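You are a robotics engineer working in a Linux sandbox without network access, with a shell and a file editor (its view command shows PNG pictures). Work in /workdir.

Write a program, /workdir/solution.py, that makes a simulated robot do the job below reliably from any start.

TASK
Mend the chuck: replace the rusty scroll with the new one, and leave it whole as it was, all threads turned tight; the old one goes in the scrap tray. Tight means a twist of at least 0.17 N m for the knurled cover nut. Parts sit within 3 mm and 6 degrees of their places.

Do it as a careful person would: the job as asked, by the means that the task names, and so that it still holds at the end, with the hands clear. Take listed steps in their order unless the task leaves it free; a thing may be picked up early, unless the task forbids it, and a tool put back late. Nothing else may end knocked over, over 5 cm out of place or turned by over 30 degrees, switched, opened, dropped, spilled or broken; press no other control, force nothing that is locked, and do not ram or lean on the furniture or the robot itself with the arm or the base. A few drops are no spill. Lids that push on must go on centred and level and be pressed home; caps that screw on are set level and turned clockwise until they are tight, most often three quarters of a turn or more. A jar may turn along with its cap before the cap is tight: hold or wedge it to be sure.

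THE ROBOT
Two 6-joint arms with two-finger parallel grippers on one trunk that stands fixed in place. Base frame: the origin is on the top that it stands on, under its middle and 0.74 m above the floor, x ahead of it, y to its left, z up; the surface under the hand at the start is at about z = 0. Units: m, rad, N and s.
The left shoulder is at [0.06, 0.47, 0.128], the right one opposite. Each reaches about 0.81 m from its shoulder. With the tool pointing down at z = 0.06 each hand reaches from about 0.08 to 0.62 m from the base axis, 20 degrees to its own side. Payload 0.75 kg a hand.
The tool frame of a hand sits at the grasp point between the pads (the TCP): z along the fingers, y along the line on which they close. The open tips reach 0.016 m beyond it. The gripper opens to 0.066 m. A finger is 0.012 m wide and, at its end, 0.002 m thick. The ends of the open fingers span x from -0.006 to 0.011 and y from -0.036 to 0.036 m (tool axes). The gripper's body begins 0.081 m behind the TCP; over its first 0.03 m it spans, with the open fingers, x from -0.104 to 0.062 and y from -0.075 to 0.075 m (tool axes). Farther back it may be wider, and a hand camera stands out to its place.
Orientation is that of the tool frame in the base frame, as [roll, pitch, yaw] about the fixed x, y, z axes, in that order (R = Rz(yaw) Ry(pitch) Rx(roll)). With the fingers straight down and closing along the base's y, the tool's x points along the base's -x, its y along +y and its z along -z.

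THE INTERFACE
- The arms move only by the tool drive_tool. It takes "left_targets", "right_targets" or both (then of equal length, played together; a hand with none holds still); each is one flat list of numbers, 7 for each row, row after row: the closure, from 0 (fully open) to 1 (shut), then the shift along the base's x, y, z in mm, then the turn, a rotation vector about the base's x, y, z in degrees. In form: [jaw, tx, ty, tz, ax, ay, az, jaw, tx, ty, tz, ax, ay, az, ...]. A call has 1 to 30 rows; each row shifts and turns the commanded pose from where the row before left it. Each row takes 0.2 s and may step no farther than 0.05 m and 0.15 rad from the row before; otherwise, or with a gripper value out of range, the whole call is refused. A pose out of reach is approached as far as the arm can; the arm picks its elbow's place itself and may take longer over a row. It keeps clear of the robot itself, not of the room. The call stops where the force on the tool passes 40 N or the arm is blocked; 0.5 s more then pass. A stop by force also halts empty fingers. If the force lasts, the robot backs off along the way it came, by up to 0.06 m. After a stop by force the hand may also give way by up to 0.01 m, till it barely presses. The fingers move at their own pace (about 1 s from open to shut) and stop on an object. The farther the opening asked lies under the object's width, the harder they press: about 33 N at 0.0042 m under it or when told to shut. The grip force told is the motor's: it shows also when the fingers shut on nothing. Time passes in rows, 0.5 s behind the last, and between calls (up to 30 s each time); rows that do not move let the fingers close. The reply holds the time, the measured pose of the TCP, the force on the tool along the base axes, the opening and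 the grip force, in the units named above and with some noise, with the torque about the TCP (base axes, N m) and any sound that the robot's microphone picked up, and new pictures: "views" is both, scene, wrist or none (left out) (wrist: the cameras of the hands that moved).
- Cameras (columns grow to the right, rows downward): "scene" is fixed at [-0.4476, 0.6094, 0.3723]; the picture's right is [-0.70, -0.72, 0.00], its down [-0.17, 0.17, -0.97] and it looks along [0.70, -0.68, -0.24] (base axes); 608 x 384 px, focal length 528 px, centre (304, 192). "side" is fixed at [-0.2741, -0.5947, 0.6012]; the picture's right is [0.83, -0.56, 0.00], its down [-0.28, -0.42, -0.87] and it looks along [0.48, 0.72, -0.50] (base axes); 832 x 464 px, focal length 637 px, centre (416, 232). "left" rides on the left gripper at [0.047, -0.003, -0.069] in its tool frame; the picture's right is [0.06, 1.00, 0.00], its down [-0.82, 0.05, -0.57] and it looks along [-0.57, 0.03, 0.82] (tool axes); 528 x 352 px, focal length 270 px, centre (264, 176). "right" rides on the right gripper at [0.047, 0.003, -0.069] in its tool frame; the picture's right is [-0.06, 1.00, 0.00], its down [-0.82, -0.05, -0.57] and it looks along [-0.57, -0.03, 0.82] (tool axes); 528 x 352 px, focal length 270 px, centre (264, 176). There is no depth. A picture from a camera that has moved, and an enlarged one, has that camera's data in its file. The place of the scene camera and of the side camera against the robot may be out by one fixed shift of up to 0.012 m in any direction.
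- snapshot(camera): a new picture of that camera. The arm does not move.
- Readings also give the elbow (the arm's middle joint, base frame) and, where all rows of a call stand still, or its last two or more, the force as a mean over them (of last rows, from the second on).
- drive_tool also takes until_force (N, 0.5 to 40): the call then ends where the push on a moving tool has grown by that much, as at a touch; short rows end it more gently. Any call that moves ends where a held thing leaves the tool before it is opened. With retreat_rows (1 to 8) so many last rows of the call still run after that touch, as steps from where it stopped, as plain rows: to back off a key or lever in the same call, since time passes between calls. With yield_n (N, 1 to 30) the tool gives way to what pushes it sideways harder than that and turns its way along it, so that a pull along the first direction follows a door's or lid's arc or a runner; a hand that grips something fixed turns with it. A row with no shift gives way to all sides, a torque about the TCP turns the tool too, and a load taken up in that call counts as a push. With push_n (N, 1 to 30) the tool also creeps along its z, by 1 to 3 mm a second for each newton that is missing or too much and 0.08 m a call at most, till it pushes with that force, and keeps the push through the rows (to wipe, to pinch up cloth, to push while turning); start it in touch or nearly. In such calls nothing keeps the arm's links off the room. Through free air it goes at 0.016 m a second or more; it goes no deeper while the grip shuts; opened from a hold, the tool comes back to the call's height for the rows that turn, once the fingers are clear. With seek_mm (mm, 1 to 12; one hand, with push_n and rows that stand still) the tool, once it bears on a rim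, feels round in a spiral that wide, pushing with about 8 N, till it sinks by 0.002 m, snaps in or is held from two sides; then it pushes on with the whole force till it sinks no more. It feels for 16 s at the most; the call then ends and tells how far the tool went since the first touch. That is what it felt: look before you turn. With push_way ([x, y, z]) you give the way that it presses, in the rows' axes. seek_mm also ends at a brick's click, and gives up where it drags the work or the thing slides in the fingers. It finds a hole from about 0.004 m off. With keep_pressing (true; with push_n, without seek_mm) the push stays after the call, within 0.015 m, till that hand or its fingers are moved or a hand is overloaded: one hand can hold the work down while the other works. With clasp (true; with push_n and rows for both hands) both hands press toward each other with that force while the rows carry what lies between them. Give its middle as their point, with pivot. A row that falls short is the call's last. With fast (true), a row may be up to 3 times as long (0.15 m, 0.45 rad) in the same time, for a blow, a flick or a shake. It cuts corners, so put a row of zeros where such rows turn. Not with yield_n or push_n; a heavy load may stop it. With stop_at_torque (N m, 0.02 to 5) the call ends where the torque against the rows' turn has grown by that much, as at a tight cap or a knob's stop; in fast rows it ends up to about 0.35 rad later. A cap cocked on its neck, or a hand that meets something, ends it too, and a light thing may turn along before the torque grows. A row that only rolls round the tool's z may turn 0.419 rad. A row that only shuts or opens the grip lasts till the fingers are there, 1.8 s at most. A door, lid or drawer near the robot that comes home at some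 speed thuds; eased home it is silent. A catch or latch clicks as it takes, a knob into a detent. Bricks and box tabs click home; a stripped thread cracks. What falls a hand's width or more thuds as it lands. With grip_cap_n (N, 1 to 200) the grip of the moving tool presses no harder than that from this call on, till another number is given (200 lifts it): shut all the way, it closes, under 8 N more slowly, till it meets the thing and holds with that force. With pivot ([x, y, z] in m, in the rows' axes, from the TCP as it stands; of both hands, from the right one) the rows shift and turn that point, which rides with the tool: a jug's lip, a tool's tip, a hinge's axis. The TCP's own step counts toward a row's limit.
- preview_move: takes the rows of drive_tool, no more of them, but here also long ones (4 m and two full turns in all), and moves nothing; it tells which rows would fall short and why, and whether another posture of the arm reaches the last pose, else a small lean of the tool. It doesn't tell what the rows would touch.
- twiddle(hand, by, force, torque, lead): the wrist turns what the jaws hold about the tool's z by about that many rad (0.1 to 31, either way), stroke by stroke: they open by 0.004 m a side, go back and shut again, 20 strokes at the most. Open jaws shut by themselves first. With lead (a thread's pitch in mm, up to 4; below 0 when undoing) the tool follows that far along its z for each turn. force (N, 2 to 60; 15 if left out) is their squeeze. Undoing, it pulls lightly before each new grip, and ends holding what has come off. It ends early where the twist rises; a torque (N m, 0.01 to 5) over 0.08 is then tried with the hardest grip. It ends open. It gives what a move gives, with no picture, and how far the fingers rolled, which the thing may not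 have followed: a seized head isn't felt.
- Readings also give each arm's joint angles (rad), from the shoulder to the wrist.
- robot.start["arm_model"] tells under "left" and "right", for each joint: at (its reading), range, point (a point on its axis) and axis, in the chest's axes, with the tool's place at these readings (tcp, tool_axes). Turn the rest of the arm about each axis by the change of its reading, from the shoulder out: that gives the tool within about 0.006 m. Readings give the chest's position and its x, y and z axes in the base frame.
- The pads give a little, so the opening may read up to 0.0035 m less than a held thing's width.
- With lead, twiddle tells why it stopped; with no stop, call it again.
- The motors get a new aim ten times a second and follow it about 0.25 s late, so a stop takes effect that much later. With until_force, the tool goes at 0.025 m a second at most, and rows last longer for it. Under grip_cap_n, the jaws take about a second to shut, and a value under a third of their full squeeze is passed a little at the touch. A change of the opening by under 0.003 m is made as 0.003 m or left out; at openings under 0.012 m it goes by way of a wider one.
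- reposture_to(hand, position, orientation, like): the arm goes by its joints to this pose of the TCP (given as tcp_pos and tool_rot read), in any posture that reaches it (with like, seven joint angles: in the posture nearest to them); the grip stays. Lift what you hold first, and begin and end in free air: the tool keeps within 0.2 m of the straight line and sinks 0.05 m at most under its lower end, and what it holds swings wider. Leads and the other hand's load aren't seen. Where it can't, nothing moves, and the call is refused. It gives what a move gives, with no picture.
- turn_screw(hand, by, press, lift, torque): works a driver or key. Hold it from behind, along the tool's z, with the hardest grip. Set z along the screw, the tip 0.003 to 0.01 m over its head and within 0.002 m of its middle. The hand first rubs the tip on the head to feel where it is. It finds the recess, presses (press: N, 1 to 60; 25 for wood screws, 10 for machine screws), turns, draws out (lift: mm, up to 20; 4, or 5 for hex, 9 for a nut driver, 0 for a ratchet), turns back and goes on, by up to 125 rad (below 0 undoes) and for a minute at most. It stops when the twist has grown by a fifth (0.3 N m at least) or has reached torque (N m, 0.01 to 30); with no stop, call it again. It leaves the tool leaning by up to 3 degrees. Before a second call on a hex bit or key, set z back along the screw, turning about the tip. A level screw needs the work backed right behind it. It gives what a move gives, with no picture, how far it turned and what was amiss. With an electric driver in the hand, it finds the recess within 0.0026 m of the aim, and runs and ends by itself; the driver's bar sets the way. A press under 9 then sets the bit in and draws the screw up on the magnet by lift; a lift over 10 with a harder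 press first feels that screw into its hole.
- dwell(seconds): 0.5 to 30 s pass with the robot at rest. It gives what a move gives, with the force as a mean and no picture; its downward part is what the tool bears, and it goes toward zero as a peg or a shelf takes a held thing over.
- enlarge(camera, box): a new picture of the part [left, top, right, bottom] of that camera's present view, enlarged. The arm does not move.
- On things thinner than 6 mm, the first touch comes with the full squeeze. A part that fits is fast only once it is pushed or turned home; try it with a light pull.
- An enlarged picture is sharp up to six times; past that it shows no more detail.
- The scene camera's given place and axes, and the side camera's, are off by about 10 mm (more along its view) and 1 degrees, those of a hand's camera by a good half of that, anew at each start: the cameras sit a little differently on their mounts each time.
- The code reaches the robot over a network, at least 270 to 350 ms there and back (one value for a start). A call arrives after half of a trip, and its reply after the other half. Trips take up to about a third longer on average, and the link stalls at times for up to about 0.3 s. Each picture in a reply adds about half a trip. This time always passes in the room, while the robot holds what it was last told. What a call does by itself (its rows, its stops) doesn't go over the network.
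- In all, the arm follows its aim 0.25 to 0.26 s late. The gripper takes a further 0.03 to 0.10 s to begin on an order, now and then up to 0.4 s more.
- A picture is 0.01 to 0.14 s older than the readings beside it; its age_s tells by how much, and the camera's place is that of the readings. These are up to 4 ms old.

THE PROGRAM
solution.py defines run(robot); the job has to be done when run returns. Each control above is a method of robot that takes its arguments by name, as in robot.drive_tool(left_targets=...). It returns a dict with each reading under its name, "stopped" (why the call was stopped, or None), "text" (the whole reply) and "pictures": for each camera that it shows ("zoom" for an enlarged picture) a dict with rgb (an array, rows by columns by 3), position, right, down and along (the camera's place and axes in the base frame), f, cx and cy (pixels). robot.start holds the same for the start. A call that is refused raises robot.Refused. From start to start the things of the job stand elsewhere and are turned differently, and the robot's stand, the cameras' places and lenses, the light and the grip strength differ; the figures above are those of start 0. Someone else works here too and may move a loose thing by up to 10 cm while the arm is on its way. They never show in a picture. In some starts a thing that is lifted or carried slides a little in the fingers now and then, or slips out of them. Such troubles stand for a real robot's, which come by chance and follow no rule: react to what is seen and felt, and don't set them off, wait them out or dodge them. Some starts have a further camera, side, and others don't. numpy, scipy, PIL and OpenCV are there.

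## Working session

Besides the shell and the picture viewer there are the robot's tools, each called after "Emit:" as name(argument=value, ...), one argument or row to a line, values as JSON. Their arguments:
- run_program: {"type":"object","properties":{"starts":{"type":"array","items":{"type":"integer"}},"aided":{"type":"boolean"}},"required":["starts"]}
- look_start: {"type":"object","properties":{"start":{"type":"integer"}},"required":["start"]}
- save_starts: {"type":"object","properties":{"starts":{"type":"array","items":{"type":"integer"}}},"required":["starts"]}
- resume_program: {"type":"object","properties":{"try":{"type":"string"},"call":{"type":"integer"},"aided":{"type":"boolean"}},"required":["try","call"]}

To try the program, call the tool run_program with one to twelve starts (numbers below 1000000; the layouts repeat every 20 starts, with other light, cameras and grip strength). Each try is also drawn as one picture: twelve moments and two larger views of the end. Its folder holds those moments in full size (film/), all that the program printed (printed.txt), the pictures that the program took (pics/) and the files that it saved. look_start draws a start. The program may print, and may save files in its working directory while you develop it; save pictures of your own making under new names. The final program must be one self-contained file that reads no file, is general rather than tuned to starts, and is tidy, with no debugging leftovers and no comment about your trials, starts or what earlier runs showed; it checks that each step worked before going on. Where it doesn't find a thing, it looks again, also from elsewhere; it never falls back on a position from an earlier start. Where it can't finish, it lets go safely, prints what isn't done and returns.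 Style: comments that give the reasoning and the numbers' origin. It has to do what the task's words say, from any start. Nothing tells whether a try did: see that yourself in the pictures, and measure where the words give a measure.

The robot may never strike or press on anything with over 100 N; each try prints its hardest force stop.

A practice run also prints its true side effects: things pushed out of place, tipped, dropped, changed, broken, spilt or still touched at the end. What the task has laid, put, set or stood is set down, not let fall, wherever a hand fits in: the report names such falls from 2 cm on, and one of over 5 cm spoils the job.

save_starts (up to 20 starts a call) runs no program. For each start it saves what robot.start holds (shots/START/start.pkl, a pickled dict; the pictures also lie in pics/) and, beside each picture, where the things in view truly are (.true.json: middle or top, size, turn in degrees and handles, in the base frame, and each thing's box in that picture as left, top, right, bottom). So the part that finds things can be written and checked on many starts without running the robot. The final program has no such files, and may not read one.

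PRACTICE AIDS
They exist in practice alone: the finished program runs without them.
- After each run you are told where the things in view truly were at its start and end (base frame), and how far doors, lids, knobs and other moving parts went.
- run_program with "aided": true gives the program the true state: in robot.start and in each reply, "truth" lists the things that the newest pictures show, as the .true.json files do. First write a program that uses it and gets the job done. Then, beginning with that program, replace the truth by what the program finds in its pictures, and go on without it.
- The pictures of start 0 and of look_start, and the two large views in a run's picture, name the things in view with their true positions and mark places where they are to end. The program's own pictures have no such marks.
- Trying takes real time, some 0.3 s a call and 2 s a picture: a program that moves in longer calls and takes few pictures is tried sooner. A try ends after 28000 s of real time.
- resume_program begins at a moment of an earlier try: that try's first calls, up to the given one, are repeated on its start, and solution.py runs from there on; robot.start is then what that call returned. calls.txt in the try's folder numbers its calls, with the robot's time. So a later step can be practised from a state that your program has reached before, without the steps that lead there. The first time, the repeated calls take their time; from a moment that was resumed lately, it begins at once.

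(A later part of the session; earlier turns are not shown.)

```bash
cd /workdir && cat src/a_geom.py src/b_vision.py
```

```text
"""Mend the chuck: replace its rusty scroll by the new one.

The chuck lies on its face. Three knurled nuts hold the back cover, the cover holds three pinions in their slots,
and the pinions lie over the scroll. The right hand takes these off in that order and parks them on bare table,
the left hand sets the rusty scroll in the scrap tray, and the right hand builds the chuck up round the new scroll.

The fits have about a millimetre of play, while the fingertips lie millimetres and degrees from where they are
read. So each arm is first calibrated by its own camera against the chuck, and each part is measured before it is
gripped, again in the fingers, and once more in its seat. All places come from the pictures of the hand cameras.

Units are m, rad, N and N m. A pose is a 4 x 4 matrix, in the base frame unless it says otherwise.
"""
import contextlib
import dataclasses
import functools
import itertools
import math

import cv2
import numpy as np
from scipy import ndimage
from scipy.optimize import least_squares
from scipy.spatial.transform import Rotation


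class Slipped(Exception):
    """The part is no longer in the fingers."""


class GiveUp(Exception):
    """The job cannot go on."""


# ------------------------------------------------------------------------------------------------------- Geometry

inv = np.linalg.inv
norm = np.linalg.norm
UP = np.array([0.0, 0.0, 1.0])
STILL = np.zeros(6)


def turn(vector):
    return Rotation.from_rotvec(vector).as_matrix()


def rigid(R, p):
    T = np.eye(4)
    T[:3, :3], T[:3, 3] = R, p
    return T


def apply(T, points):
    return np.asarray(points) @ T[:3, :3].T + T[:3, 3]


def shifted(T, by):
    return rigid(T[:3, :3], T[:3, 3] + by)


def gap(A, B):
    """The shift and the turn (a rotation vector) that take pose A to pose B."""
    return np.r_[B[:3, 3] - A[:3, 3], Rotation.from_matrix(B[:3, :3] @ A[:3, :3].T).as_rotvec()]


def nudged(T, by):
    """Pose T moved by a gap."""
    return rigid(turn(by[3:]) @ T[:3, :3], T[:3, 3] + by[:3])


def level(angle):
    """The horizontal unit vector at this angle."""
    return np.array([math.cos(angle), math.sin(angle), 0.0])


def upright(p, yaw=0.0):
    return rigid(turn(UP * yaw), p)


def spun(T, angle):
    """Pose T turned about its own z."""
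    return T @ upright([0, 0, 0], angle)


def downward(p, yaw, lean=0.0):
    """A tool pose with the fingers down and the camera looking toward yaw; lean tips the fingers that way."""
    return rigid(turn(UP * yaw) @ turn([0, -lean, 0]) @ np.diag([-1.0, 1.0, -1.0]), p)


def heading(T):
    return math.atan2(T[1, 0], T[0, 0])


def tilt(T):
    return math.acos(np.clip(T[2, 2], -1, 1))


def twist(A, B):
    """How far pose B is turned from pose A about their z."""
    M = A[:3, :3].T @ B[:3, :3]
    return math.atan2(M[1, 0] - M[0, 1], M[0, 0] + M[1, 1])


def wrap(angle):
    return (angle + np.pi) % (2 * np.pi) - np.pi


# --------------------------------------------------------------------------------------------- Measuring by edges
# There is no depth, but the parts' sizes are known. A shape is a function that gives, for an eye in the shape's
# own frame, its visible outline as rows of (point, tangent, cue); its pose is found by laying that on the edges.

# The cue says which colour lies inside an outline. That tells its edge from those of shadows and glints.
ANY, GREEN, BLUE, DARK = range(4)

# How far an edge is sought (pixels) in the rounds of a fit; 20 pixels are about 8 mm at a hand's working distance.
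COARSE = (20, 14, 10, 7, 5, 3, 2, 2)
MEDIUM = COARSE[2:]


class Shot:
    """A picture together with the pose T of its camera."""

    def __init__(self, picture, T):
        self.rgb = np.ascontiguousarray(picture['rgb'])
        self.img = cv2.GaussianBlur(self.rgb.astype(np.float32), (0, 0), 0.7)
        self.f = picture['f']
        self.centre = np.array([picture['cx'], picture['cy']]) - 0.5       # OpenCV counts from a pixel's middle
        self.T = T
        self.h, self.w = self.rgb.shape[:2]
        self.hidden = np.zeros((self.h, self.w), np.uint8)
        # Differences of logarithms do not change with the brightness; the 10 damps the grain in dark places.
        # Each cue is clipped to the span between the material and its usual background and scaled to about 80.
        logs = np.log(self.img + 10)
        r, g, b = logs[..., 0], logs[..., 1], logs[..., 2]
        green = np.clip(np.minimum(g - r, g - b + 0.12), -0.03, 0.18) * 400
        blue = np.clip(b - np.maximum(r, g), -0.05, 0.2) * 300
        dark = -np.clip(logs.mean(2), 3.6, 4.7) * 80 - np.maximum(blue, 20)
        self.cues = np.dstack([green, blue, dark]).astype(np.float32)

    def colours(self):
        """Masks of the materials. Colour is taken against the table's wood, which cancels the camera's cast;
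        the bounds lie between the materials' log ratios of red to green and of green to blue."""
        logs = np.log(cv2.GaussianBlur(self.img, (0, 0), 0.8) + 10)
        red, yellow, light = logs[..., 0] - logs[..., 1], logs[..., 1] - logs[..., 2], logs.mean(2)
        table = (abs(red - 0.19) < 0.13) & (abs(yellow - 0.36) < 0.17) & (light > 4.3)
        wood = [np.median(c[table]) for c in (red, yellow, light)] if table.mean() > 0.03 else (0.19, 0.34, 4.9)
        red, yellow, light = red - wood[0], yellow - wood[1], light - wood[2]
        return {'wood': (abs(red) < 0.085) & (abs(yellow) < 0.14) & (light > -0.85),
                'steel': (yellow < -0.13) & (red > -0.3) & (red < 0.02) & (light > -0.65),
                'grey': (yellow < -0.11) & (red > -0.3) & (red < 0.03),
                'rust': (red > 0.09) & (red < 0.55) & (yellow < 0.1),
                'red': red > 0.55,
                'green': (red < -0.33) & (yellow > -0.4),
                'black': (light < -0.85) & (red < 0.05) & (red > -0.33) & (yellow < -0.14)}

    @property
    def eye(self):
        return self.T[:3, 3]

    def project(self, points):
        X = (np.asarray(points) - self.eye) @ self.T[:3, :3]
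        return self.f * X[..., :2] / np.maximum(X[..., 2:], 1e-4) + self.centre

    @staticmethod
    def sample(image, uv):
        return cv2.remap(image, uv[..., 0].astype(np.float32), uv[..., 1].astype(np.float32),
                         cv2.INTER_LINEAR, borderMode=cv2.BORDER_REPLICATE)

    def hide(self, points):
        """Mask out what the hull of these points covers."""
        uv = np.clip(self.project(points), -5000, 5000).astype(np.int32)
        cv2.fillConvexPoly(self.hidden, cv2.convexHull(uv), 1)

    def contrast(self, colour, points):
        """By how much more of this colour there is within the hull of the points than in a ring around it."""
        uv = np.clip(self.project(points), -5000, 5000)
        hulls = (cv2.convexHull((uv.mean(0) + (uv - uv.mean(0)) * k).astype(np.int32)) for k in (0.9, 1.2, 1.8))
        inside, border, outside = (cv2.fillConvexPoly(np.zeros_like(self.hidden), h, 1) > self.hidden for h in hulls)
        shares = [self.colours[colour][region].sum() / max(region.sum(), 1) for region in (inside, outside & ~border)]
        return shares[0] - shares[1]

    def sees(self, uv):
        i = np.clip(uv.round(), 0, [self.w - 1, self.h - 1]).astype(int)
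        inside = (uv[..., 0] > 2) & (uv[..., 0] < self.w - 3) & (uv[..., 1] > 2) & (uv[..., 1] < self.h - 3)
        return inside & (self.hidden[i[..., 1], i[..., 0]] == 0)

    def edges(self, uv, normal, cue, reach):
        """The offsets along the outward normals of the best edges within reach, and which of them exist."""
        rows = np.arange(len(uv))
        along = np.c_[-normal[:, 1], normal[:, 0]][:, None]
        steps = np.arange(-reach - 1, reach + 1.01, 0.5)
        grid = uv[:, None] + steps[None, :, None] * normal[:, None]
        colour = sum(self.sample(self.img, grid + a * along) for a in (-1, 0, 1)) / 3
        change = norm(colour[:, 2:] - colour[:, :-2], axis=2)
        weight = np.sqrt(change)
        if cue.any():
            like = sum(self.sample(self.cues, grid + a * along) for a in (-1, 1))[rows, :, np.maximum(cue - 1, 0)] / 2
            fall = cv2.dilate(np.maximum(like[:, :-2] - like[:, 2:], 0), np.ones((1, 3)))
            weight = np.where(cue[:, None] > 0, np.sqrt(weight * fall) * (fall > 2), weight)
        # An edge is a peak of the change that stands out of the grain (3 levels); the nearer ones count more.
        steps, middle = steps[1:-1], change[:, 1:-1]
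        peak = (middle >= change[:, 2:]) & (middle > change[:, :-2]) & (middle > 3)
        score = weight[:, 1:-1] * peak * np.exp(-0.5 * (steps[1:-1] / (0.8 * reach)) ** 2)
        i = score.argmax(1) + 1
        a, b, c = change[rows, i - 1], change[rows, i], change[rows, i + 1]
        return steps[i] + 0.25 * (a - c) / np.minimum(a - 2 * b + c, -1e-6), score.max(1) > 0     # parabola's top


def measure(shot, shape, T, reach):
    """The shape's visible points at pose T, their normals in the picture, and the edges found there."""
    outline = shape(apply(inv(T), shot.eye))
    P = apply(T, outline[:, :3])
    uv = shot.project(P)
    keep = shot.sees(uv) & ((P - shot.eye) @ shot.T[:3, 2] > 0.01)
    P, uv, outline = P[keep], uv[keep], outline[keep]
    if len(P) == 0:
        return P, np.zeros((0, 2)), np.zeros(0), np.zeros(0, bool)
    t = shot.project(P + 1e-4 * outline[:, 3:6] @ T[:3, :3].T) - uv
    normal = np.c_[-t[:, 1], t[:, 0]] / (norm(t, axis=1, keepdims=True) + 1e-12)
    return (P, normal, *shot.edges(uv, normal, outline[:, 6].astype(int), reach))


class Fit:
    """The pose T at which a shape's outline lies on the edges of a shot.

    prior is the expected pose and spread its standard deviations (shift, then turn). info is the inverse
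    covariance that the edges give. Of so many visible points, the share score has an edge within 0.8 pixels:
    0.6 to 0.95 for a true fit and mostly under 0.55 for a false one. rough_score allows half a millimetre more.
    """

    def __init__(self, shot, shape, prior, spread, reaches, start=None):
        T = prior if start is None else start
        pull = np.diag(1 / np.array(spread, float) ** 2)
        self.info = np.zeros((6, 6))
        for reach in reaches:
            J, off = self.linearise(shot, shape, T, reach)
            if len(off) < 6:
                break
            x, x0 = np.zeros(6), gap(prior, T)
            for scale in np.geomspace(reach * 0.7, max(0.35, reach / 8), 6):      # stray edges fade out by steps
                w = 1 / (1 + ((off - J @ x) / scale) ** 2) ** 2 / max(0.7, reach / 3) ** 2
                self.info = J.T @ (J * w[:, None])
                x = np.linalg.solve(self.info + pull, J.T @ (w * off) - pull @ x0)
            T = nudged(T, x)
        zoom = max(1, round(shot.f / 270))          # the hand cameras' focal length is about 270 pixels
        P, _, off, found = measure(shot, shape, T, 2.5 * zoom)
        miss = (abs(off) - 0.8 * zoom)[found] * norm(P[found] - shot.eye, axis=1) / shot.f
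        self.T, self.points, self.hits = T, len(off), int((miss < 0).sum())
        self.score, self.rough_score = np.array([self.hits, (miss < 0.0005).sum()]) / max(self.points, 1)

    @staticmethod
    def linearise(shot, shape, T, reach):
        """The offsets of the edges, and how the outline moves toward them as the pose is nudged."""
        P, normal, off, found = measure(shot, shape, T, reach)
        P, normal, R = P[found], normal[found], shot.T[:3, :3]
        X = (P - shot.eye) @ R
        g = (shot.f / X[:, 2:] * np.c_[normal, -(normal * X[:, :2]).sum(1) / X[:, 2]]) @ R.T
        return np.c_[g, np.cross(P - T[:3, 3], g)], off[found]


def best_fit(shot, shape, prior, spread, reaches, tries=6, enough=0.9):
    """The best of several fits that begin at scattered poses."""
    scatter = np.random.default_rng(0)
    best = None
    for i in range(tries):
        fit = Fit(shot, shape, prior, spread, reaches, nudged(prior, scatter.normal(0, 0.4, 6) * spread * (i > 0)))
        if best is None or fit.score * math.sqrt(fit.points) > best.score * math.sqrt(best.points):
            best = fit
        if best.score > enough:
            break
    return best


def pack(points, tangents, cue):
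    return np.c_[points, tangents, np.full(len(points), cue)]


def ring(centre, radius, n, cue=ANY, eye=None, low=None, hole=False):
    """A level circle; with low, the outline of a cylinder that reaches down to that height."""
    a = (np.arange(n) + 0.5) * 2 * np.pi / n
    out = np.c_[np.cos(a), np.sin(a), 0 * a]
    points = np.array(centre) + radius * out
    if low is not None:
        points[((eye - points) * out).sum(1) > 0, 2] = low
    return pack(points, np.cross(UP, out) * (-1 if hole else 1), cue)


def line(a, b, n, cue=ANY):
    return pack(a + (b - a) * (np.arange(n) + 0.5)[:, None] / n, np.tile((b - a) / norm(b - a), (n, 1)), cue)


def frustum(eye, z0, r0, z1, r1, cap, n):
    """The silhouette of a dark cone stump round z: its two flanks and its upper (cap 1) or lower (-1) end."""
    slope = (r0 - r1) / (z1 - z0)
    end = ring(UP * z1, r1, 28) if cap > 0 else ring(UP * z0, r0, 28)
    out = np.cross(end[:, 3:6], UP) + UP * slope
    edge = (((eye - end[:, :3]) * out).sum(1) > 0) != ((eye - end[:, :3])[:, 2] * cap > 0)
    parts, outward = [end[edge]], [out[edge] + UP * cap]
    half = math.acos(np.clip((r0 - slope * (eye[2] - z0)) / max(norm(eye[:2]), 1e-6), -1, 1))
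    for side in (1, -1):
        w = level(math.atan2(eye[1], eye[0]) + side * half)
        parts.append(line(r0 * w + UP * z0, r1 * w + UP * z1, n))
        outward.append(np.tile(w + UP * slope, (n, 1)))
    P, T = np.vstack(parts)[:, :3], np.vstack(parts)[:, 3:6]
    return pack(P, T * np.sign((np.cross(P - eye, T) * np.vstack(outward)).sum(1))[:, None], DARK)


def unhidden(parts, eye, cylinders):
    """The outlines' points that no upright cylinder (x, y, radius, bottom, top) hides from the eye."""
    outline = np.vstack(parts)
    P = outline[:, :3]
    d = eye - P
    rise = np.where(abs(d[:, 2]) < 1e-6, 1e-6, d[:, 2])
    hidden = np.zeros(len(P), bool)
    for x, y, radius, z0, z1 in cylinders:
        t0, t1 = np.sort(np.clip((np.array([z0, z1]) - P[:, 2:]) / rise[:, None], 0, 1), 1).T
        w = np.array([x, y]) - P[:, :2]
        t = np.clip((w * d[:, :2]).sum(1) / ((d[:, :2] ** 2).sum(1) + 1e-12), t0, t1)
        hidden |= (t1 > t0 + 1e-6) & (norm(w - t[:, None] * d[:, :2], axis=1) < radius)
    return outline[~hidden]
```

```bash
cd /workdir && cat src/c_shapes.py src/e_table.py
```

```text
# ----------------------------------------------------------------------------------------- The chuck and its parts
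# All sizes are measured on the parts themselves, from close pictures, at the edges as a camera sees them.
# The chuck's frame lies on the table under its axis, with x through a pinion's slot.

SLOT_ANGLES = np.radians([0, 120, 240])
STUD_ANGLES = np.radians([60, 180, 300])
STUDS = [0.0555 * level(a) for a in STUD_ANGLES]
RIM, LID, STUD_TOP = 0.0878, 0.092, 0.1015      # heights of the body's rim, the cover's top and the studs' ends
THREAD = 0.006                                  # a nut takes the thread this far over its seat
PITCH = 0.001 / (2 * np.pi)                     # 1 mm a turn, in m a rad
DISC = UP * 0.011                               # the middle of a nut's knurled disc
TIGHT = 0.17                                    # the twist that the task asks for


def plate_outline(eye):
    """The blue plate under the chuck; its near sides show their lower edge, its far ones the upper."""
    corners = [np.array([0.0752 * x, 0.0853 * y, 0]) for x, y in ((1, 1), (-1, 1), (-1, -1), (1, -1))]
    sides = []
    for a, b in zip(corners, corners[1:] + corners[:1]):
        z = UP * (0.0017 if (eye - a) @ (a + b) > 0 else 0.0071)
        sides.append(line(a + z, b + z, 24, BLUE))
    return unhidden(sides, eye, [(0, 0, 0.064, 0.02, 0.087)])


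def closed_chuck(eye):
    """The cover's edge and hub, the plate, and the nuts' bores."""
    parts = [ring(UP * LID, 0.06235, 110, GREEN, eye, 0.0891), ring(UP * 0.1118, 0.02083, 30),
             ring(UP * 0.1118, 0.0149, 40), plate_outline(eye)]
    parts += [ring(s + UP * 0.1079, 0.00325, 14, DARK) for s in STUDS]
    nuts = [(*s[:2], 0.013, LID, 0.1075) for s in STUDS]
    return unhidden(parts, eye, nuts + [(0, 0, 0.0205, LID, 0.1115), (0, 0, 0.0615, 0.087, 0.0915)])


def open_chuck(eye):
    """The hub, the plate, the rim with its slots, and the studs' ends."""
    rim = np.vstack([ring(UP * RIM, 0.06245, 90), ring(UP * RIM, 0.048, 72, hole=True)])
    parts = [ring(UP * 0.0872, 0.0149, 30, DARK), ring(UP * 0.0872, 0.0191, 30), plate_outline(eye)]
    for a in SLOT_ANGLES:
        along, across = level(a), level(a + np.pi / 2)
        rim = rim[(abs(rim[:, :3] @ across) > 0.011) | (rim[:, :3] @ along < 0)]
        parts += [line(*[r * along + s * across + UP * RIM for r in (0.05, 0.06)], 8) for s in (0.0084, -0.0084)]
    parts += [ring(s + UP * STUD_TOP, 0.0019, 8) for s in STUDS]
    return unhidden(parts + [rim], eye, [(*s[:2], 0.003, RIM, 0.098) for s in STUDS])


def scroll_outline(eye):
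    """The toothed disc and the two edges of its hub."""
    hub = [ring(UP * 0.03046, 0.02485, 48), ring(UP * 0.03014, 0.01968, 48, hole=True)]
    return unhidden([ring(UP * 0.009, 0.04736, 90), *hub], eye, [(0, 0, 0.0245, 0.01, 0.03)])


def cover_outline(eye):
    """The plate, the two edges of its hub, and the holes for the studs."""
    rings = [ring(UP * 0.004, 0.06235, 110, GREEN, eye, 0.0011), ring(UP * 0.0238, 0.02083, 30),
             ring(UP * 0.0238, 0.0149, 40)] + [ring(s + UP * 0.004, 0.00368, 14, hole=True) for s in STUDS]
    return unhidden(rings, eye, [(0, 0, 0.0205, 0.004, 0.0235)])


def nut_outline(eye):
    """The top of an upright nut, which looks alike from all sides."""
    return np.vstack([ring(UP * 0.01576, 0.01205, 72), ring(UP * 0.0157, 0.00334, 32, DARK)])


def toppled_nut_outline(eye):
    """All edges of a nut: a knurled disc of 24 x 10 mm on a collar of 16 x 6 mm."""
    parts = [ring(UP * 0.0157, 0.00334, 24, DARK), ring(UP * 0, 0.00334, 24, DARK, hole=True),
             ring(UP * 0, 0.008, 40), ring(UP * 0.006, 0.012, 56), ring(UP * 0.016, 0.012, 56)]
    for radius, z0, z1, n in ((0.012, 0.006, 0.016, 10), (0.008, 0, 0.006, 4)):
        half = math.acos(min(1, radius / norm(eye[:2])))
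        flanks = [radius * level(math.atan2(eye[1], eye[0]) + a) for a in (half, -half)]
        parts += [line(w + UP * z0, w + UP * z1, n) for w in flanks]
    return unhidden(parts, eye, [(0, 0, 0.0118, 0.0061, 0.0156), (0, 0, 0.0078, 0.0001, 0.0061)])


def pinion_outline(eye):
    """The shaft and the toothed head. The pinion's x runs toward the head, so the axes are cycled."""
    eye = eye[[1, 2, 0]]
    shaft = unhidden([frustum(eye, -0.026, 0.0078, 0.01, 0.0078, -1, 22)], eye, [(0, 0, 0.0092, 0.0105, 0.018)])
    return np.vstack([shaft, frustum(eye, 0.01, 0.0099, 0.026, 0.00717, 1, 10)])[:, [2, 0, 1, 5, 3, 4, 6]]


@dataclasses.dataclass(eq=False)
class Kind:
    """What the parts of one kind have in common."""
    outline: object
    profile: tuple          # (place along the axis, radius) of the rings that bound it
    radius: float           # of its footprint
    grip: tuple             # the TCP's place in its frame: the tips, 16 mm further, stay off what it rests on
    pad: float              # how far along the tool's x that place lies from the TCP, toward the pads' middle
    widths: tuple           # the openings that are read while it is held, the proper one first
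    opening: float          # of the fingers on their way to it
    clear: float            # how far over its landing it comes free of the chuck
    blob: tuple             # radii of a disc that it fills and of one that holds it
    axis: int = 2           # of its frame, round which it is turned
    pitch: float = 0.0      # about its y, when it lies on the table
    landing: float = 0.0    # how far over its seat it stays when it is only put on

    def hull(self):
        points = np.vstack([ring(UP * z, radius, 16)[:, :3] for z, radius in self.profile])
        return np.roll(points, self.axis + 1, axis=1)


# Scroll and cover are taken by their hubs, a nut by its disc, a pinion by the tail that stands out of the chuck.
SCROLL = Kind(scroll_outline, ((0, 0.024), (0, 0.048), (0.009, 0.048), (0.031, 0.025)), radius=0.048,
              grip=(0, 0, 0.031), pad=0.003, widths=(0.0495,), opening=0.063, clear=0.0323, blob=(0.042, 0.054))
COVER = Kind(cover_outline, ((0, 0.03), (0, 0.063), (0.004, 0.063), (0.024, 0.021)), radius=0.063,
             grip=(0, 0, 0.023), pad=0.003, widths=(0.041,), opening=0.06, clear=0.0135, blob=(0.056, 0.07))
NUT = Kind(nut_outline, ((0, 0.008), (0.006, 0.012), (0.016, 0.012)), radius=0.013,
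           grip=(0, 0, 0.02), pad=0, widths=(0.0228,), opening=0.042, clear=0.0035, blob=(0.009, 0.018),
           landing=THREAD)
PINION = Kind(pinion_outline, ((-0.026, 0.0078), (-0.014, 0.0078), (-0.002, 0.0078), (0.01, 0.0099), (0.026, 0.0072)),
              radius=0.028, grip=(-0.02, 0, 0.0113), pad=0.003, widths=(0.0146, 0.051), opening=0.036, clear=0.021,
              blob=(0.007, 0.032), axis=0, pitch=-0.052)


class Part:
    """A part, its seat in the chuck, and the pose at which it is believed to be (None if unknown)."""

    def __init__(self, name, kind, colour, seat, pose=None):
        self.name, self.kind, self.colour, self.seat, self.pose = name, kind, colour, seat, pose

    @property
    def built_in(self):
        """Whether it is known to sit in its seat, and not just thought to be near it."""
        return self.pose is self.seat

    @property
    def over_seat(self):
        return norm(self.pose[:2, 3] - self.seat[:2, 3]) < 0.006

    @property
    def at_seat(self):
        return self.over_seat and abs(self.pose[2, 3] - self.seat[2, 3]) < 0.015

    def nearest_seat(self, T):
        """The seat, for the cover turned to the one of its three ways that is nearest to T."""
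        ways = SLOT_ANGLES if self.kind is COVER else [0]
        return min((spun(self.seat, a) for a in ways), key=lambda S: abs(twist(S, T)))

    def toppled(self, T):
        return self.kind is NUT and tilt(T) > 0.5

    def outline(self, T):
        return toppled_nut_outline if self.toppled(T) else self.kind.outline

    def likeness(self, shot, fit):
        """A fit's score, or 0 if it rests on so few points that it may be chance. A nut has teeth and chamfers, so
        its rough score counts. Wood grain may pass that too, but a nut's colour stands out by about 0.8 as well."""
        if fit.points < 45:
            return 0
        if self.kind is NUT:
            return fit.rough_score + (shot.contrast(self.colour, apply(fit.T, NUT.hull)) - 0.8) / 2
        return fit.score

    def likeliest(self, shot, poses, spread, reaches):
        """The best of the fits that begin at these poses."""
        fits = (Fit(shot, self.outline(T), T, spread, reaches) for T in poses)
        return max(fits, key=lambda fit: self.likeness(shot, fit))

    def foot(self, T, height):
        """The point at this height under its middle, when it has the pose T."""
        return np.r_[apply(T, DISC * (self.kind is NUT))[:2], height]

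    def standing(self, p, R):
        """The pose with the axes R whose middle is over p and whose lowest point is as high as p."""
        return rigid(R, p - self.foot(rigid(R, [0, 0, 0]), (self.kind.hull @ R[2]).min()))

    def lying(self, p, yaw, tip=0.0):
        return self.standing(p, turn(UP * yaw) @ turn([0, self.kind.pitch + tip, 0]))

    def ways_to_lie(self, p):
        """The poses in which it may rest at p. A nut may be upside down, on both its rims (56 degrees) or on edge."""
        around = np.radians(range(0, 360, 20))
        if self.kind is NUT:
            toppled = [self.lying(p, yaw, tip) for yaw in around for tip in (0.98, np.pi / 2)]
            return [self.lying(p, 0), self.lying(p, 0, np.pi), *toppled]
        if self.kind is COVER:
            return [self.lying(p, heading(self.pose) + a) for a in np.radians(range(-50, 51, 10))]
        return [self.lying(p, yaw) for yaw in (around if self.kind is PINION else [0])]

    def discs(self):
        """The part as discs (middle, radius, top) for the height map."""
        axis = self.pose[:3, self.kind.axis]
        middles = [(self.pose[:3, 3] + along * axis, radius) for along, radius in self.kind.profile]
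        return [(p, radius, p[2] + radius * norm(axis[:2])) for p, radius in middles]

    def grasp(self, yaw, lean=0.0):
        """The tool's pose in the part's frame, leant about the pads (10 mm past the TCP).
        A pinion is taken by its tail or, with the hand a quarter turn off, by its two ends."""
        T = downward(np.multiply(self.kind.grip, [math.cos(yaw) ** 2, 1, 1]) - UP * 0.01, yaw, lean)
        return shifted(T, -self.kind.pad * T[:3, 0] - 0.01 * T[:3, 2])

    def opening(self, T):
        """How far the fingers open to take it with the tool at T."""
        endwise = self.kind is PINION and abs(T[:3, 1] @ self.pose[:3, 0]) > 0.7
        return OPEN if endwise else self.kind.opening


# ------------------------------------------------------------------------------------------------------- The table

class Table:
    """A map of the table, as far as the arms reach: where bare wood was seen, and how high the rest may stand."""

    CELL = 0.004
    CORNER = np.array([-0.16, -0.88])

    def __init__(self):
        x, y = np.mgrid[:220, :380] * self.CELL
        self.cells = np.dstack([x + self.CORNER[0], y + self.CORNER[1], 0 * x])
        self.bare = np.zeros(x.shape, bool)

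    def disc(self, centre, radius):
        return (self.cells[..., 0] - centre[0]) ** 2 + (self.cells[..., 1] - centre[1]) ** 2 < radius ** 2

    def index(self, points):
        i = ((points[..., :2] - self.CORNER) / self.CELL).round().astype(int)
        i = np.clip(i, 0, np.array(self.bare.shape) - 1)
        return i[..., 0], i[..., 1]

    def flatten(self, shot, colour, height):
        """A colour's mask as it would lie on a level plane at this height, and the cells that the shot shows.
        Rays flatter than 32 degrees are left out, as a small tilt of the camera moves them far."""
        uv = shot.project(self.cells + UP * height)
        seen = shot.sees(uv) & self.disc(shot.eye, 1.6 * (shot.eye[2] - height))
        return (shot.sample(shot.colours[colour].astype(np.float32), uv) > 0.5) & seen, seen

    def note(self, shot):
        self.bare |= self.flatten(shot, 'wood', 0)[0]

    def blobs(self, shot, colour, height, inner, outer):
        """Places where the colour, at this height, fills the inner radius and ends within the outer; best first."""
        mask, seen = (m.astype(np.float32) for m in self.flatten(shot, colour, height))
        n = int(outer / self.CELL) + 4
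        r = np.hypot(*np.mgrid[-n:n + 1, -n:n + 1]) * self.CELL

        def share(region):
            kernel = region.astype(np.float32) / region.sum()
            return cv2.filter2D(mask, -1, kernel) / np.maximum(cv2.filter2D(seen, -1, kernel), 0.6)
        score = cv2.GaussianBlur(share(r <= inner) - share((r > outer) & (r <= outer + 0.012)), (0, 0), 1.2)
        peaks = (score == ndimage.maximum_filter(score, n)) & (score > 0.4)
        return list(self.cells[peaks][np.argsort(-score[peaks])])

    def heights(self, things):
        """The height of each cell, given the known things as (centre, radius, top). Whatever else covers the wood
        is taken to rise from its front edge like the leaflet, the tallest thing here: by 61 degrees to 0.27 m."""
        known = np.zeros(self.bare.shape)
        for centre, radius, top in things:
            known = np.maximum(known, self.disc(centre, radius) * top)
        unknown = ndimage.binary_opening(~self.bare & (known == 0) & (self.cells[..., 0] > 0), iterations=2)
        rows = np.arange(len(unknown))[:, None]
        depth = (rows - np.maximum.accumulate(rows * ~unknown, axis=0)) * self.CELL
        guessed = ndimage.maximum_filter1d(np.minimum(1.8 * depth, 0.27), 15, axis=1)
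        return np.maximum(known, guessed)

    def intrusion(self, heights, T, points):
        """How far each of these points of the tool lies under the heights when the tool is at T."""
        points = apply(T, points)
        return heights[self.index(points)] - points[:, 2]
```

```bash
cd /workdir && cat src/d_arm.py
```

```text
# -------------------------------------------------------------------------------------------------------- The arms

OPEN = 0.066                        # the gripper's widest opening
MIDDLE = [132, 88, 396, 264]        # the middle half of a hand camera's picture, which holds the fingertips

# The joints' friction shows in the upward force on a free tool: up to 4 N going down and -10 N going up.
# So a light touch and a pull are told from it at these values, and an obstacle at a good deal more.
TOUCH, PULL, BLOCKED, STUCK = 9, -11, 16, -26

# Corners along the silhouette of the finger on the tool's +y side, and the hull of all of it, with the jaws shut.
# The tips' place is the given one (16 mm past the TCP); the rest is measured in the hand's own pictures.
FINGER = np.array([[-0.01217, 0.00292, -0.014], [-0.00127, -0.00012, 0.016], [0.00856, -0.00012, 0.016],
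                   [0.00856, 0.00197, 0.016], [0.01453, 0.01515, -0.014]])
FINGER_HULL = np.array([[-0.003, -0.001, 0.017], [0.010, -0.001, 0.017], [0.010, 0.004, 0.017], [0.016, 0.017, -0.014],
                        [0.024, 0.036, -0.045], [-0.014, 0.002, -0.014], [-0.026, 0.004, -0.05], [0.022, 0.004, -0.05]])


def on_both_fingers(points, width):
    return [(np.asarray(points) + [0, width / 2, 0]) * [1, side, 1] for side in (1, -1)]


def finger_outline(width):
    parts = []
    for side, corners in zip((1, -1), on_both_fingers(FINGER, width)):
        for i, n in ((0, 30), (1, 14), (3, 30)):
            a, b = corners[i], corners[i + 1]
            a, b = a + (b - a) * 0.05, b + (a - b) * 0.05           # the corners are blurred
            parts.append(line(a, b, n, DARK) if side < 0 else line(b, a, n, DARK))
    outline = np.vstack(parts)
    return lambda eye: outline


def hand_points(width):
    """Points on the underside of the fingers, the camera and the gripper's body (as given), in the tool frame."""
    finger = [(0.004, 0.002, 0.016), (-0.006, 0.004, 0.002), (0.011, 0.008, 0.002), (-0.012, 0.008, -0.014),
              (0.015, 0.015, -0.014), (-0.025, 0.02, -0.045), (0.025, 0.036, -0.045)]
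    camera = [(x, y, -0.055) for x in (0.04, 0.07) for y in (-0.02, 0, 0.02)]
    body = [(x, y, -0.081) for x in np.linspace(-0.104, 0.062, 8) for y in np.linspace(-0.075, 0.075, 7)]
    return np.vstack([*on_both_fingers(finger, width), camera, body])


class Chain:
    """The kinematics of one arm, from the robot's arm_model."""

    JOINTS = [0, 1, 3, 4, 5, 6]     # of the seven angles that are read, the third never moves

    def __init__(self, start, side):
        model = start['arm_model'][side]
        chest = UP * round(start['chest position'][2], 3)
        axes = np.array(model['axis'])[self.JOINTS]
        self.axes = axes / norm(axes, axis=1)[:, None]
        self.points = np.array(model['point'])[self.JOINTS] + chest
        self.q0 = np.array(model['at'])[self.JOINTS]
        self.limits = np.array(model['range'])[self.JOINTS]
        self.T0 = rigid(Rotation.from_matrix(np.array(model['tool_axes']).T).as_matrix(), model['tcp'] + chest)

    def forward(self, q):
        """The tool's pose and the Jacobian."""
        R, t, axes, points = np.eye(3), np.zeros(3), [], []
        for axis, point, Q in zip(self.axes, self.points, turn(self.axes * (q - self.q0)[:, None])):
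            axes.append(R @ axis)
            points.append(R @ point + t)
            t = t + R @ (point - Q @ point)
            R = R @ Q
        T = rigid(R, t) @ self.T0
        return T, np.vstack([np.cross(axes, T[:3, 3] - np.array(points)).T, np.array(axes).T])

    def inverse(self, T, q):
        """The joint angles for T, by Newton's method from q."""
        q = np.array(q, float)
        for _ in range(40):
            now, J = self.forward(q)
            step = np.linalg.solve(J.T @ J + 1e-6 * np.eye(6), J.T @ gap(now, T))
            size = abs(step).max()
            q += step * min(1.0, 0.4 / max(size, 1e-9))
            if size < 1e-6:
                break
        return q


class Hand:
    """One arm with its gripper and camera. Its poses are calibrated ones, not readings."""

    # The errors are the joints' offsets, the camera's shift and turn on its mount, and the shift of the arm's foot.
    # Their likely sizes follow from the given 2 to 6 degrees at the tool and 6 mm and 0.6 degrees at the camera.
    SPREAD = np.r_[[0.05] * 6, [0.006] * 3, [0.01] * 3, 0.03, 0.03, 0.012]

    # From command against reading, joint by joint: at rest the command leads by SAG, give or take PLAY (friction).
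    SAG = np.array([0, -12, -12, 0, 2, 0]) * 1e-3
    PLAY = np.array([4, 12, 10, 3.5, 3.5, 4]) * 1e-3

    ROLL = np.eye(6)[5]             # the last joint alone

    def __init__(self, robot, side):
        self.robot, self.side = robot, side
        self.chain = Chain(robot.start, side)
        self.shoulder = self.chain.points[0] * [1, 1, 0]
        self.errors = np.zeros(15)
        self.sightings, self.finger_sightings = [], []
        self.closure = 0.0
        self.slack = np.zeros(6)                # where the commands stand within the joints' play
        self.strain = np.zeros(6)               # how far they have gone past it since the hand was last free
        self.load, self.held = None, None       # the part in the fingers and its pose in the tool frame
        self.take(robot.start)
        picture = robot.start['pictures'][side]
        axes = Rotation.from_matrix(np.array([picture['right'], picture['down'], picture['along']]).T).as_matrix()
        self.nominal_mount = inv(self.chain.forward(self.q)[0]) @ rigid(axes, picture['position'])

    def take(self, reply):
        """Keep a reply's readings. Joint angles and pose are rounded apart, so fusing them gains a digit."""
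        def get(name):
            return reply[f'{self.side}_{name}']
        q = np.array(get('joint angles'))[Chain.JOINTS]
        T, J = self.chain.forward(q)
        told = rigid(Rotation.from_euler('xyz', get('tool_rot')).as_matrix(), get('tcp_pos'))
        w = np.array([6, 6, 6, 1, 1, 1.0])          # places are told to 0.1 mm, angles to 1 mrad
        self.q = q + np.linalg.lstsq(np.vstack([J * w[:, None], np.eye(6)]),
                                     np.r_[gap(T, told) * w, np.zeros(6)], rcond=None)[0]
        self.width, self.grip = get('gripper_width'), get('gripper_force')
        self.force = np.array(reply.get(f'{self.side}_mean force', get('ft_force')))
        self.torque = np.array(get('torque'))

    # Calibration: the fingers in the picture tie the camera to the tool, and the chuck ties it to the table.

    def tool_at(self, q, errors=None):
        errors = self.errors if errors is None else errors
        return shifted(self.chain.forward(q + errors[:6])[0], errors[12:])

    def mount_at(self, errors):
        return nudged(self.nominal_mount, errors[6:12])

    @property
    def tool(self):
        return self.tool_at(self.q)

    @property
    def mount(self):
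        return self.mount_at(self.errors)

    def calibrate(self):
        """Find the errors that explain all sightings best."""
        def misfit(x):
            errors = x * self.SPREAD
            mount = self.mount_at(errors)
            chuck = [w @ gap(self.tool_at(q, errors) @ mount @ seen, truly) for q, seen, truly, w in self.sightings]
            fingers = [w @ gap(mount @ seen, np.eye(4)) for seen, w in self.finger_sightings]
            return np.concatenate([x, *chuck, *fingers])
        self.errors = least_squares(misfit, self.errors / self.SPREAD, method='lm').x * self.SPREAD

    @staticmethod
    def weight(fit, floor):
        """A fit's weight, from its own covariance (doubled, as neighbouring edges err alike) and a floor."""
        covariance = 2 * inv(fit.info + np.diag([1e2] * 3 + [1.0] * 3)) + floor
        return np.linalg.cholesky(inv(covariance)).T

    def add_sighting(self, shot, fit, truly):
        """Calibrate by a fit of something that truly has this pose. Each joint may be 0.6 mrad off its reading."""
        J = self.chain.forward(shot.q)[1]
        J[:3] += np.cross(J[3:].T, truly[:3, 3] - self.tool_at(shot.q)[:3, 3]).T
        floor = J @ J.T * 0.0006 ** 2 + np.diag([0.0001 ** 2] * 3 + [0.001 ** 2] * 3)
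        self.sightings.append((shot.q, inv(shot.T) @ fit.T, truly, self.weight(fit, floor)))
        self.calibrate()
        shot.T = self.tool_at(shot.q) @ self.mount

    def sight_fingers(self, width):
        """Calibrate the camera by the fingers at this opening; the first time it may be far off."""
        self.set_jaws(width)
        shot = Shot(self.picture(MIDDLE if width < 0.05 else None), self.mount)
        first = not self.finger_sightings
        spread = np.array([0.008 if first else 0.002] * 3 + [0.01] * 3)
        fit = best_fit(shot, finger_outline(self.width), np.eye(4), spread,
                       (40, 28) + COARSE if first else COARSE, tries=12, enough=0.8)
        if fit.score > 0.6:
            floor = np.diag([0.0001 ** 2] * 3 + [0.003 ** 2] * 3)
            self.finger_sightings.append((inv(shot.T) @ fit.T, self.weight(fit, floor)))
            self.calibrate()
        self.set_jaws(OPEN)

    def picture(self, box=None):
        if box is None:
            return self.robot.snapshot(camera=self.side)['pictures'][self.side]
        return self.robot.enlarge(camera=self.side, box=box)['pictures']['zoom']

    def look(self, box=None):
        """A shot from the hand's camera with the fingers masked out; it keeps the joint angles q."""
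        shot = Shot(self.picture(box), self.tool @ self.mount)
        shot.q = self.q
        for finger in on_both_fingers(FINGER_HULL, self.width):
            shot.hide(apply(self.tool, finger))
        return shot

    # Reach

    def joints_for(self, T, near):
        """The joint readings, near these, at which the tool stands at T."""
        return self.chain.inverse(shifted(T, -self.errors[12:]), near + self.errors[:6]) - self.errors[:6]

    def outward(self, p):
        """The direction from the shoulder to this point."""
        return math.atan2(*(p - self.shoulder)[1::-1])

    def reaches(self, T):
        """Whether the tool gets to T with the elbow up and bent, the wrist near its plane and all joints in range."""
        waist = wrap(self.outward(T[:3, 3]) - self.outward(self.tool[:3, 3]) + self.q[0])
        q = np.array([waist, 0.2, 1.3, 0, 1.5, 0])          # a posture with the tool down, at half reach
        q[5] = twist(self.tool_at(q), T)
        q = self.joints_for(T, q)
        q[5] = wrap(q[5])
        low, high = self.chain.limits.T
        return (norm(gap(self.tool_at(q), T)) < 1e-3 and q[2] > 0.4 and abs(q[3]) < 1
                and (q > low + 0.08).all() and (q < high - 0.08).all())

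    def within_reach(self, T, pivot=None, most=0.6):
        """T, or T leant outward about the pivot by as little as brings it within reach; None if nothing does."""
        pivot = T[:3, 3] if pivot is None else pivot
        across = np.cross(level(self.outward(T[:3, 3])), UP)
        turns = (turn(across * lean) for lean in np.arange(0, most + 0.01, 0.05))
        return next(filter(self.reaches, (rigid(R, pivot - R @ pivot) @ T for R in turns)), None)

    # Motion. Each of the first four tells whether the robot stopped it.

    def drive(self, steps, **options):
        """Play rows of shift and turn, 30 a call, and watch that the load is still there."""
        for i in range(0, len(steps), 30):
            rows = [float(x) for s in steps[i:i + 30] for x in (self.closure, *(s[:3] * 1000), *np.degrees(s[3:]))]
            reply = self.robot.drive_tool(**{f'{self.side}_targets': rows}, **options)
            self.take(reply)
            if reply['stopped']:        # the command is then set to the measured pose
                self.slack, self.strain = np.clip(-self.SAG, -self.PLAY, self.PLAY), np.zeros(6)
            if self.load and not self.holds(self.load):
                raise Slipped
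            if reply['stopped']:
                return True
        return False

    def follow(self, path, rest=0, **options):
        """Take the joints through these readings and rest for so many rows. A joint that reverses stands still till
        its play is taken up, so its command is sent ahead, but only 0.4 of the play past the middle, lest it overshoot.
        """
        q, slack = self.q, self.slack
        begin = aim = q + self.SAG + slack
        pose, rows = self.chain.forward(aim)[0], []
        longest = 0.42 if options.get('fast') else 0.145        # a row may turn 0.45 or 0.15 rad and shift 0.05 m
        for step in np.diff([q, *path], axis=0):
            way = np.sign(step) * (abs(step) > 0.0011)          # smaller steps are lost in the readings' rounding
            taken = np.where(way != 0, way * np.maximum(way * slack, 0.4 * self.PLAY), slack)
            aim, slack = aim + step + taken - slack, taken
            row = gap(pose, self.chain.forward(aim)[0])
            pieces = math.ceil(max(norm(row[:3]) / 0.048, norm(row[3:]) / longest, 1e-6))
            row /= pieces
            row[:3] = row[:3].round(4)
            for _ in range(pieces):
                rows.append(row)
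                pose = nudged(pose, row)
        stopped = self.drive(rows + [STILL] * rest, **options)
        if not stopped:
            lead = self.slack + (aim - begin) - (self.q - q)
            self.slack = np.clip(lead, -self.PLAY, self.PLAY)
            self.strain = self.strain + lead - self.slack
        return stopped

    def move(self, *targets, step=0.02, rest=0):
        return self.follow(self.path_to(targets, step), rest)

    def roll(self, angle, step=0.38, **options):
        """Turn the last joint alone, which keeps the fingers on their axis; above 0 is clockwise from behind."""
        n = max(1, math.ceil(abs(angle) / step))
        return self.follow([self.q + self.ROLL * angle * k / n for k in range(1, n + 1)], fast=step > 0.14, **options)

    def path_to(self, targets, step):
        """Joint readings along straight lines through the poses; the last joint goes the way that its range allows."""
        path, q, T = [], self.q, self.tool
        for target in targets:
            spin = twist(T, target)
            T, roll, q = spun(T, spin), q[5], q + self.ROLL * spin
            way = gap(T, target)
            change = np.clip(wrap(self.joints_for(target, q)[5]), *self.chain.limits[5] * 0.99) - roll
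            n = max(1, math.ceil(max(norm(way[:3]) / step, norm(way[3:]) / 0.11, abs(change) / 0.13)))
            for k in range(1, n + 1):
                q = self.joints_for(nudged(T, way * k / n), q)
                path.append(np.r_[q[:5], roll + change * k / n])
            q, T = path[-1], target
        return path

    def rise(self, by):
        self.move(shifted(self.tool, UP * by))

    def settle(self, T, sideways=0.0006, height=0.0015, tries=6):
        """Correct the pose till it is within these bounds of T, but not against something that bears."""
        for _ in range(tries):
            miss = gap(self.tool, T)
            there = norm(miss[:2]) < sideways and abs(miss[2]) < height and norm(miss[3:]) < 0.012
            if there or self.force[2] > TOUCH + 2 or self.move(T):
                return

    def descend(self, T):
        """Come down on T in ever shorter steps, each from the measured pose; False if something is in the way."""
        for above in (0.03, 0.02, 0.012, 0.006, 0.003, 0):
            if above == 0 or above < self.tool[2, 3] - T[2, 3]:
                if self.move(shifted(T, UP * above)) or self.force[2] > BLOCKED:
                    return False
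        self.settle(T, 0.001, 0.002, 5)
        self.strain = np.zeros(6)
        return norm(gap(self.tool, T)[:3]) < 0.004

    def touch(self, T=None, depth=0.0):
        """Go down to T, or straight down, and on by depth, till something bears. Steps of 3 mm add 20 N at most.
        Once a step has stalled, the next ones go straight down, so as not to strain the hand sideways."""
        T, stalls = shifted(self.tool if T is None else T, -UP * depth), 0
        while stalls < 3 and self.force[2] < TOUCH and (high := self.tool[2, 3] - T[2, 3]) > 0.001:
            self.move(shifted(self.tool, -UP * 0.003) if stalls else shifted(T, UP * max(0, high - 0.003)))
            stalls = stalls + 1 if self.tool[2, 3] - T[2, 3] > high - 0.0008 else 0

    def relax(self):
        """Take back what the commands have gained on the blocked joints, or the hand springs aside as it opens."""
        aim = self.q + self.SAG + self.slack
        row = gap(self.chain.forward(aim + self.strain)[0], self.chain.forward(aim - self.slack / 2)[0])
        self.slack, self.strain = self.slack / 2, np.zeros(6)
        self.drive([row / 2] * 2)

    # Grip

    def set_jaws(self, width):
        if width > 0:
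            self.load = None
        self.closure = float(np.clip(1 - width / OPEN, 0, 1))
        self.drive([STILL] * 2)

    def holds(self, part):
        """The grip force also shows on nothing, so the opening must be the part's, within the pads' give."""
        return self.grip > 10 and any(abs(self.width - width) < 0.004 for width in part.kind.widths)

    @property
    def skew(self):
        """By how much the load's z is tipped from the tool's, about the tool's y."""
        return math.atan2(self.held[0, 2], -self.held[2, 2])

    @property
    def awkward(self):
        """Whether the load is held too far from the proper way to be put in. With a pinion held 4 mm too near its
        head, the fingers would come down on the chuck's rim."""
        k = self.load.kind
        if k is PINION:
            return self.held[0, 0] > -0.93 or self.held[0, 3] > k.grip[0] + k.pad + 0.004
        return abs(self.skew) > (0.12 if k is NUT else 0.3)
```

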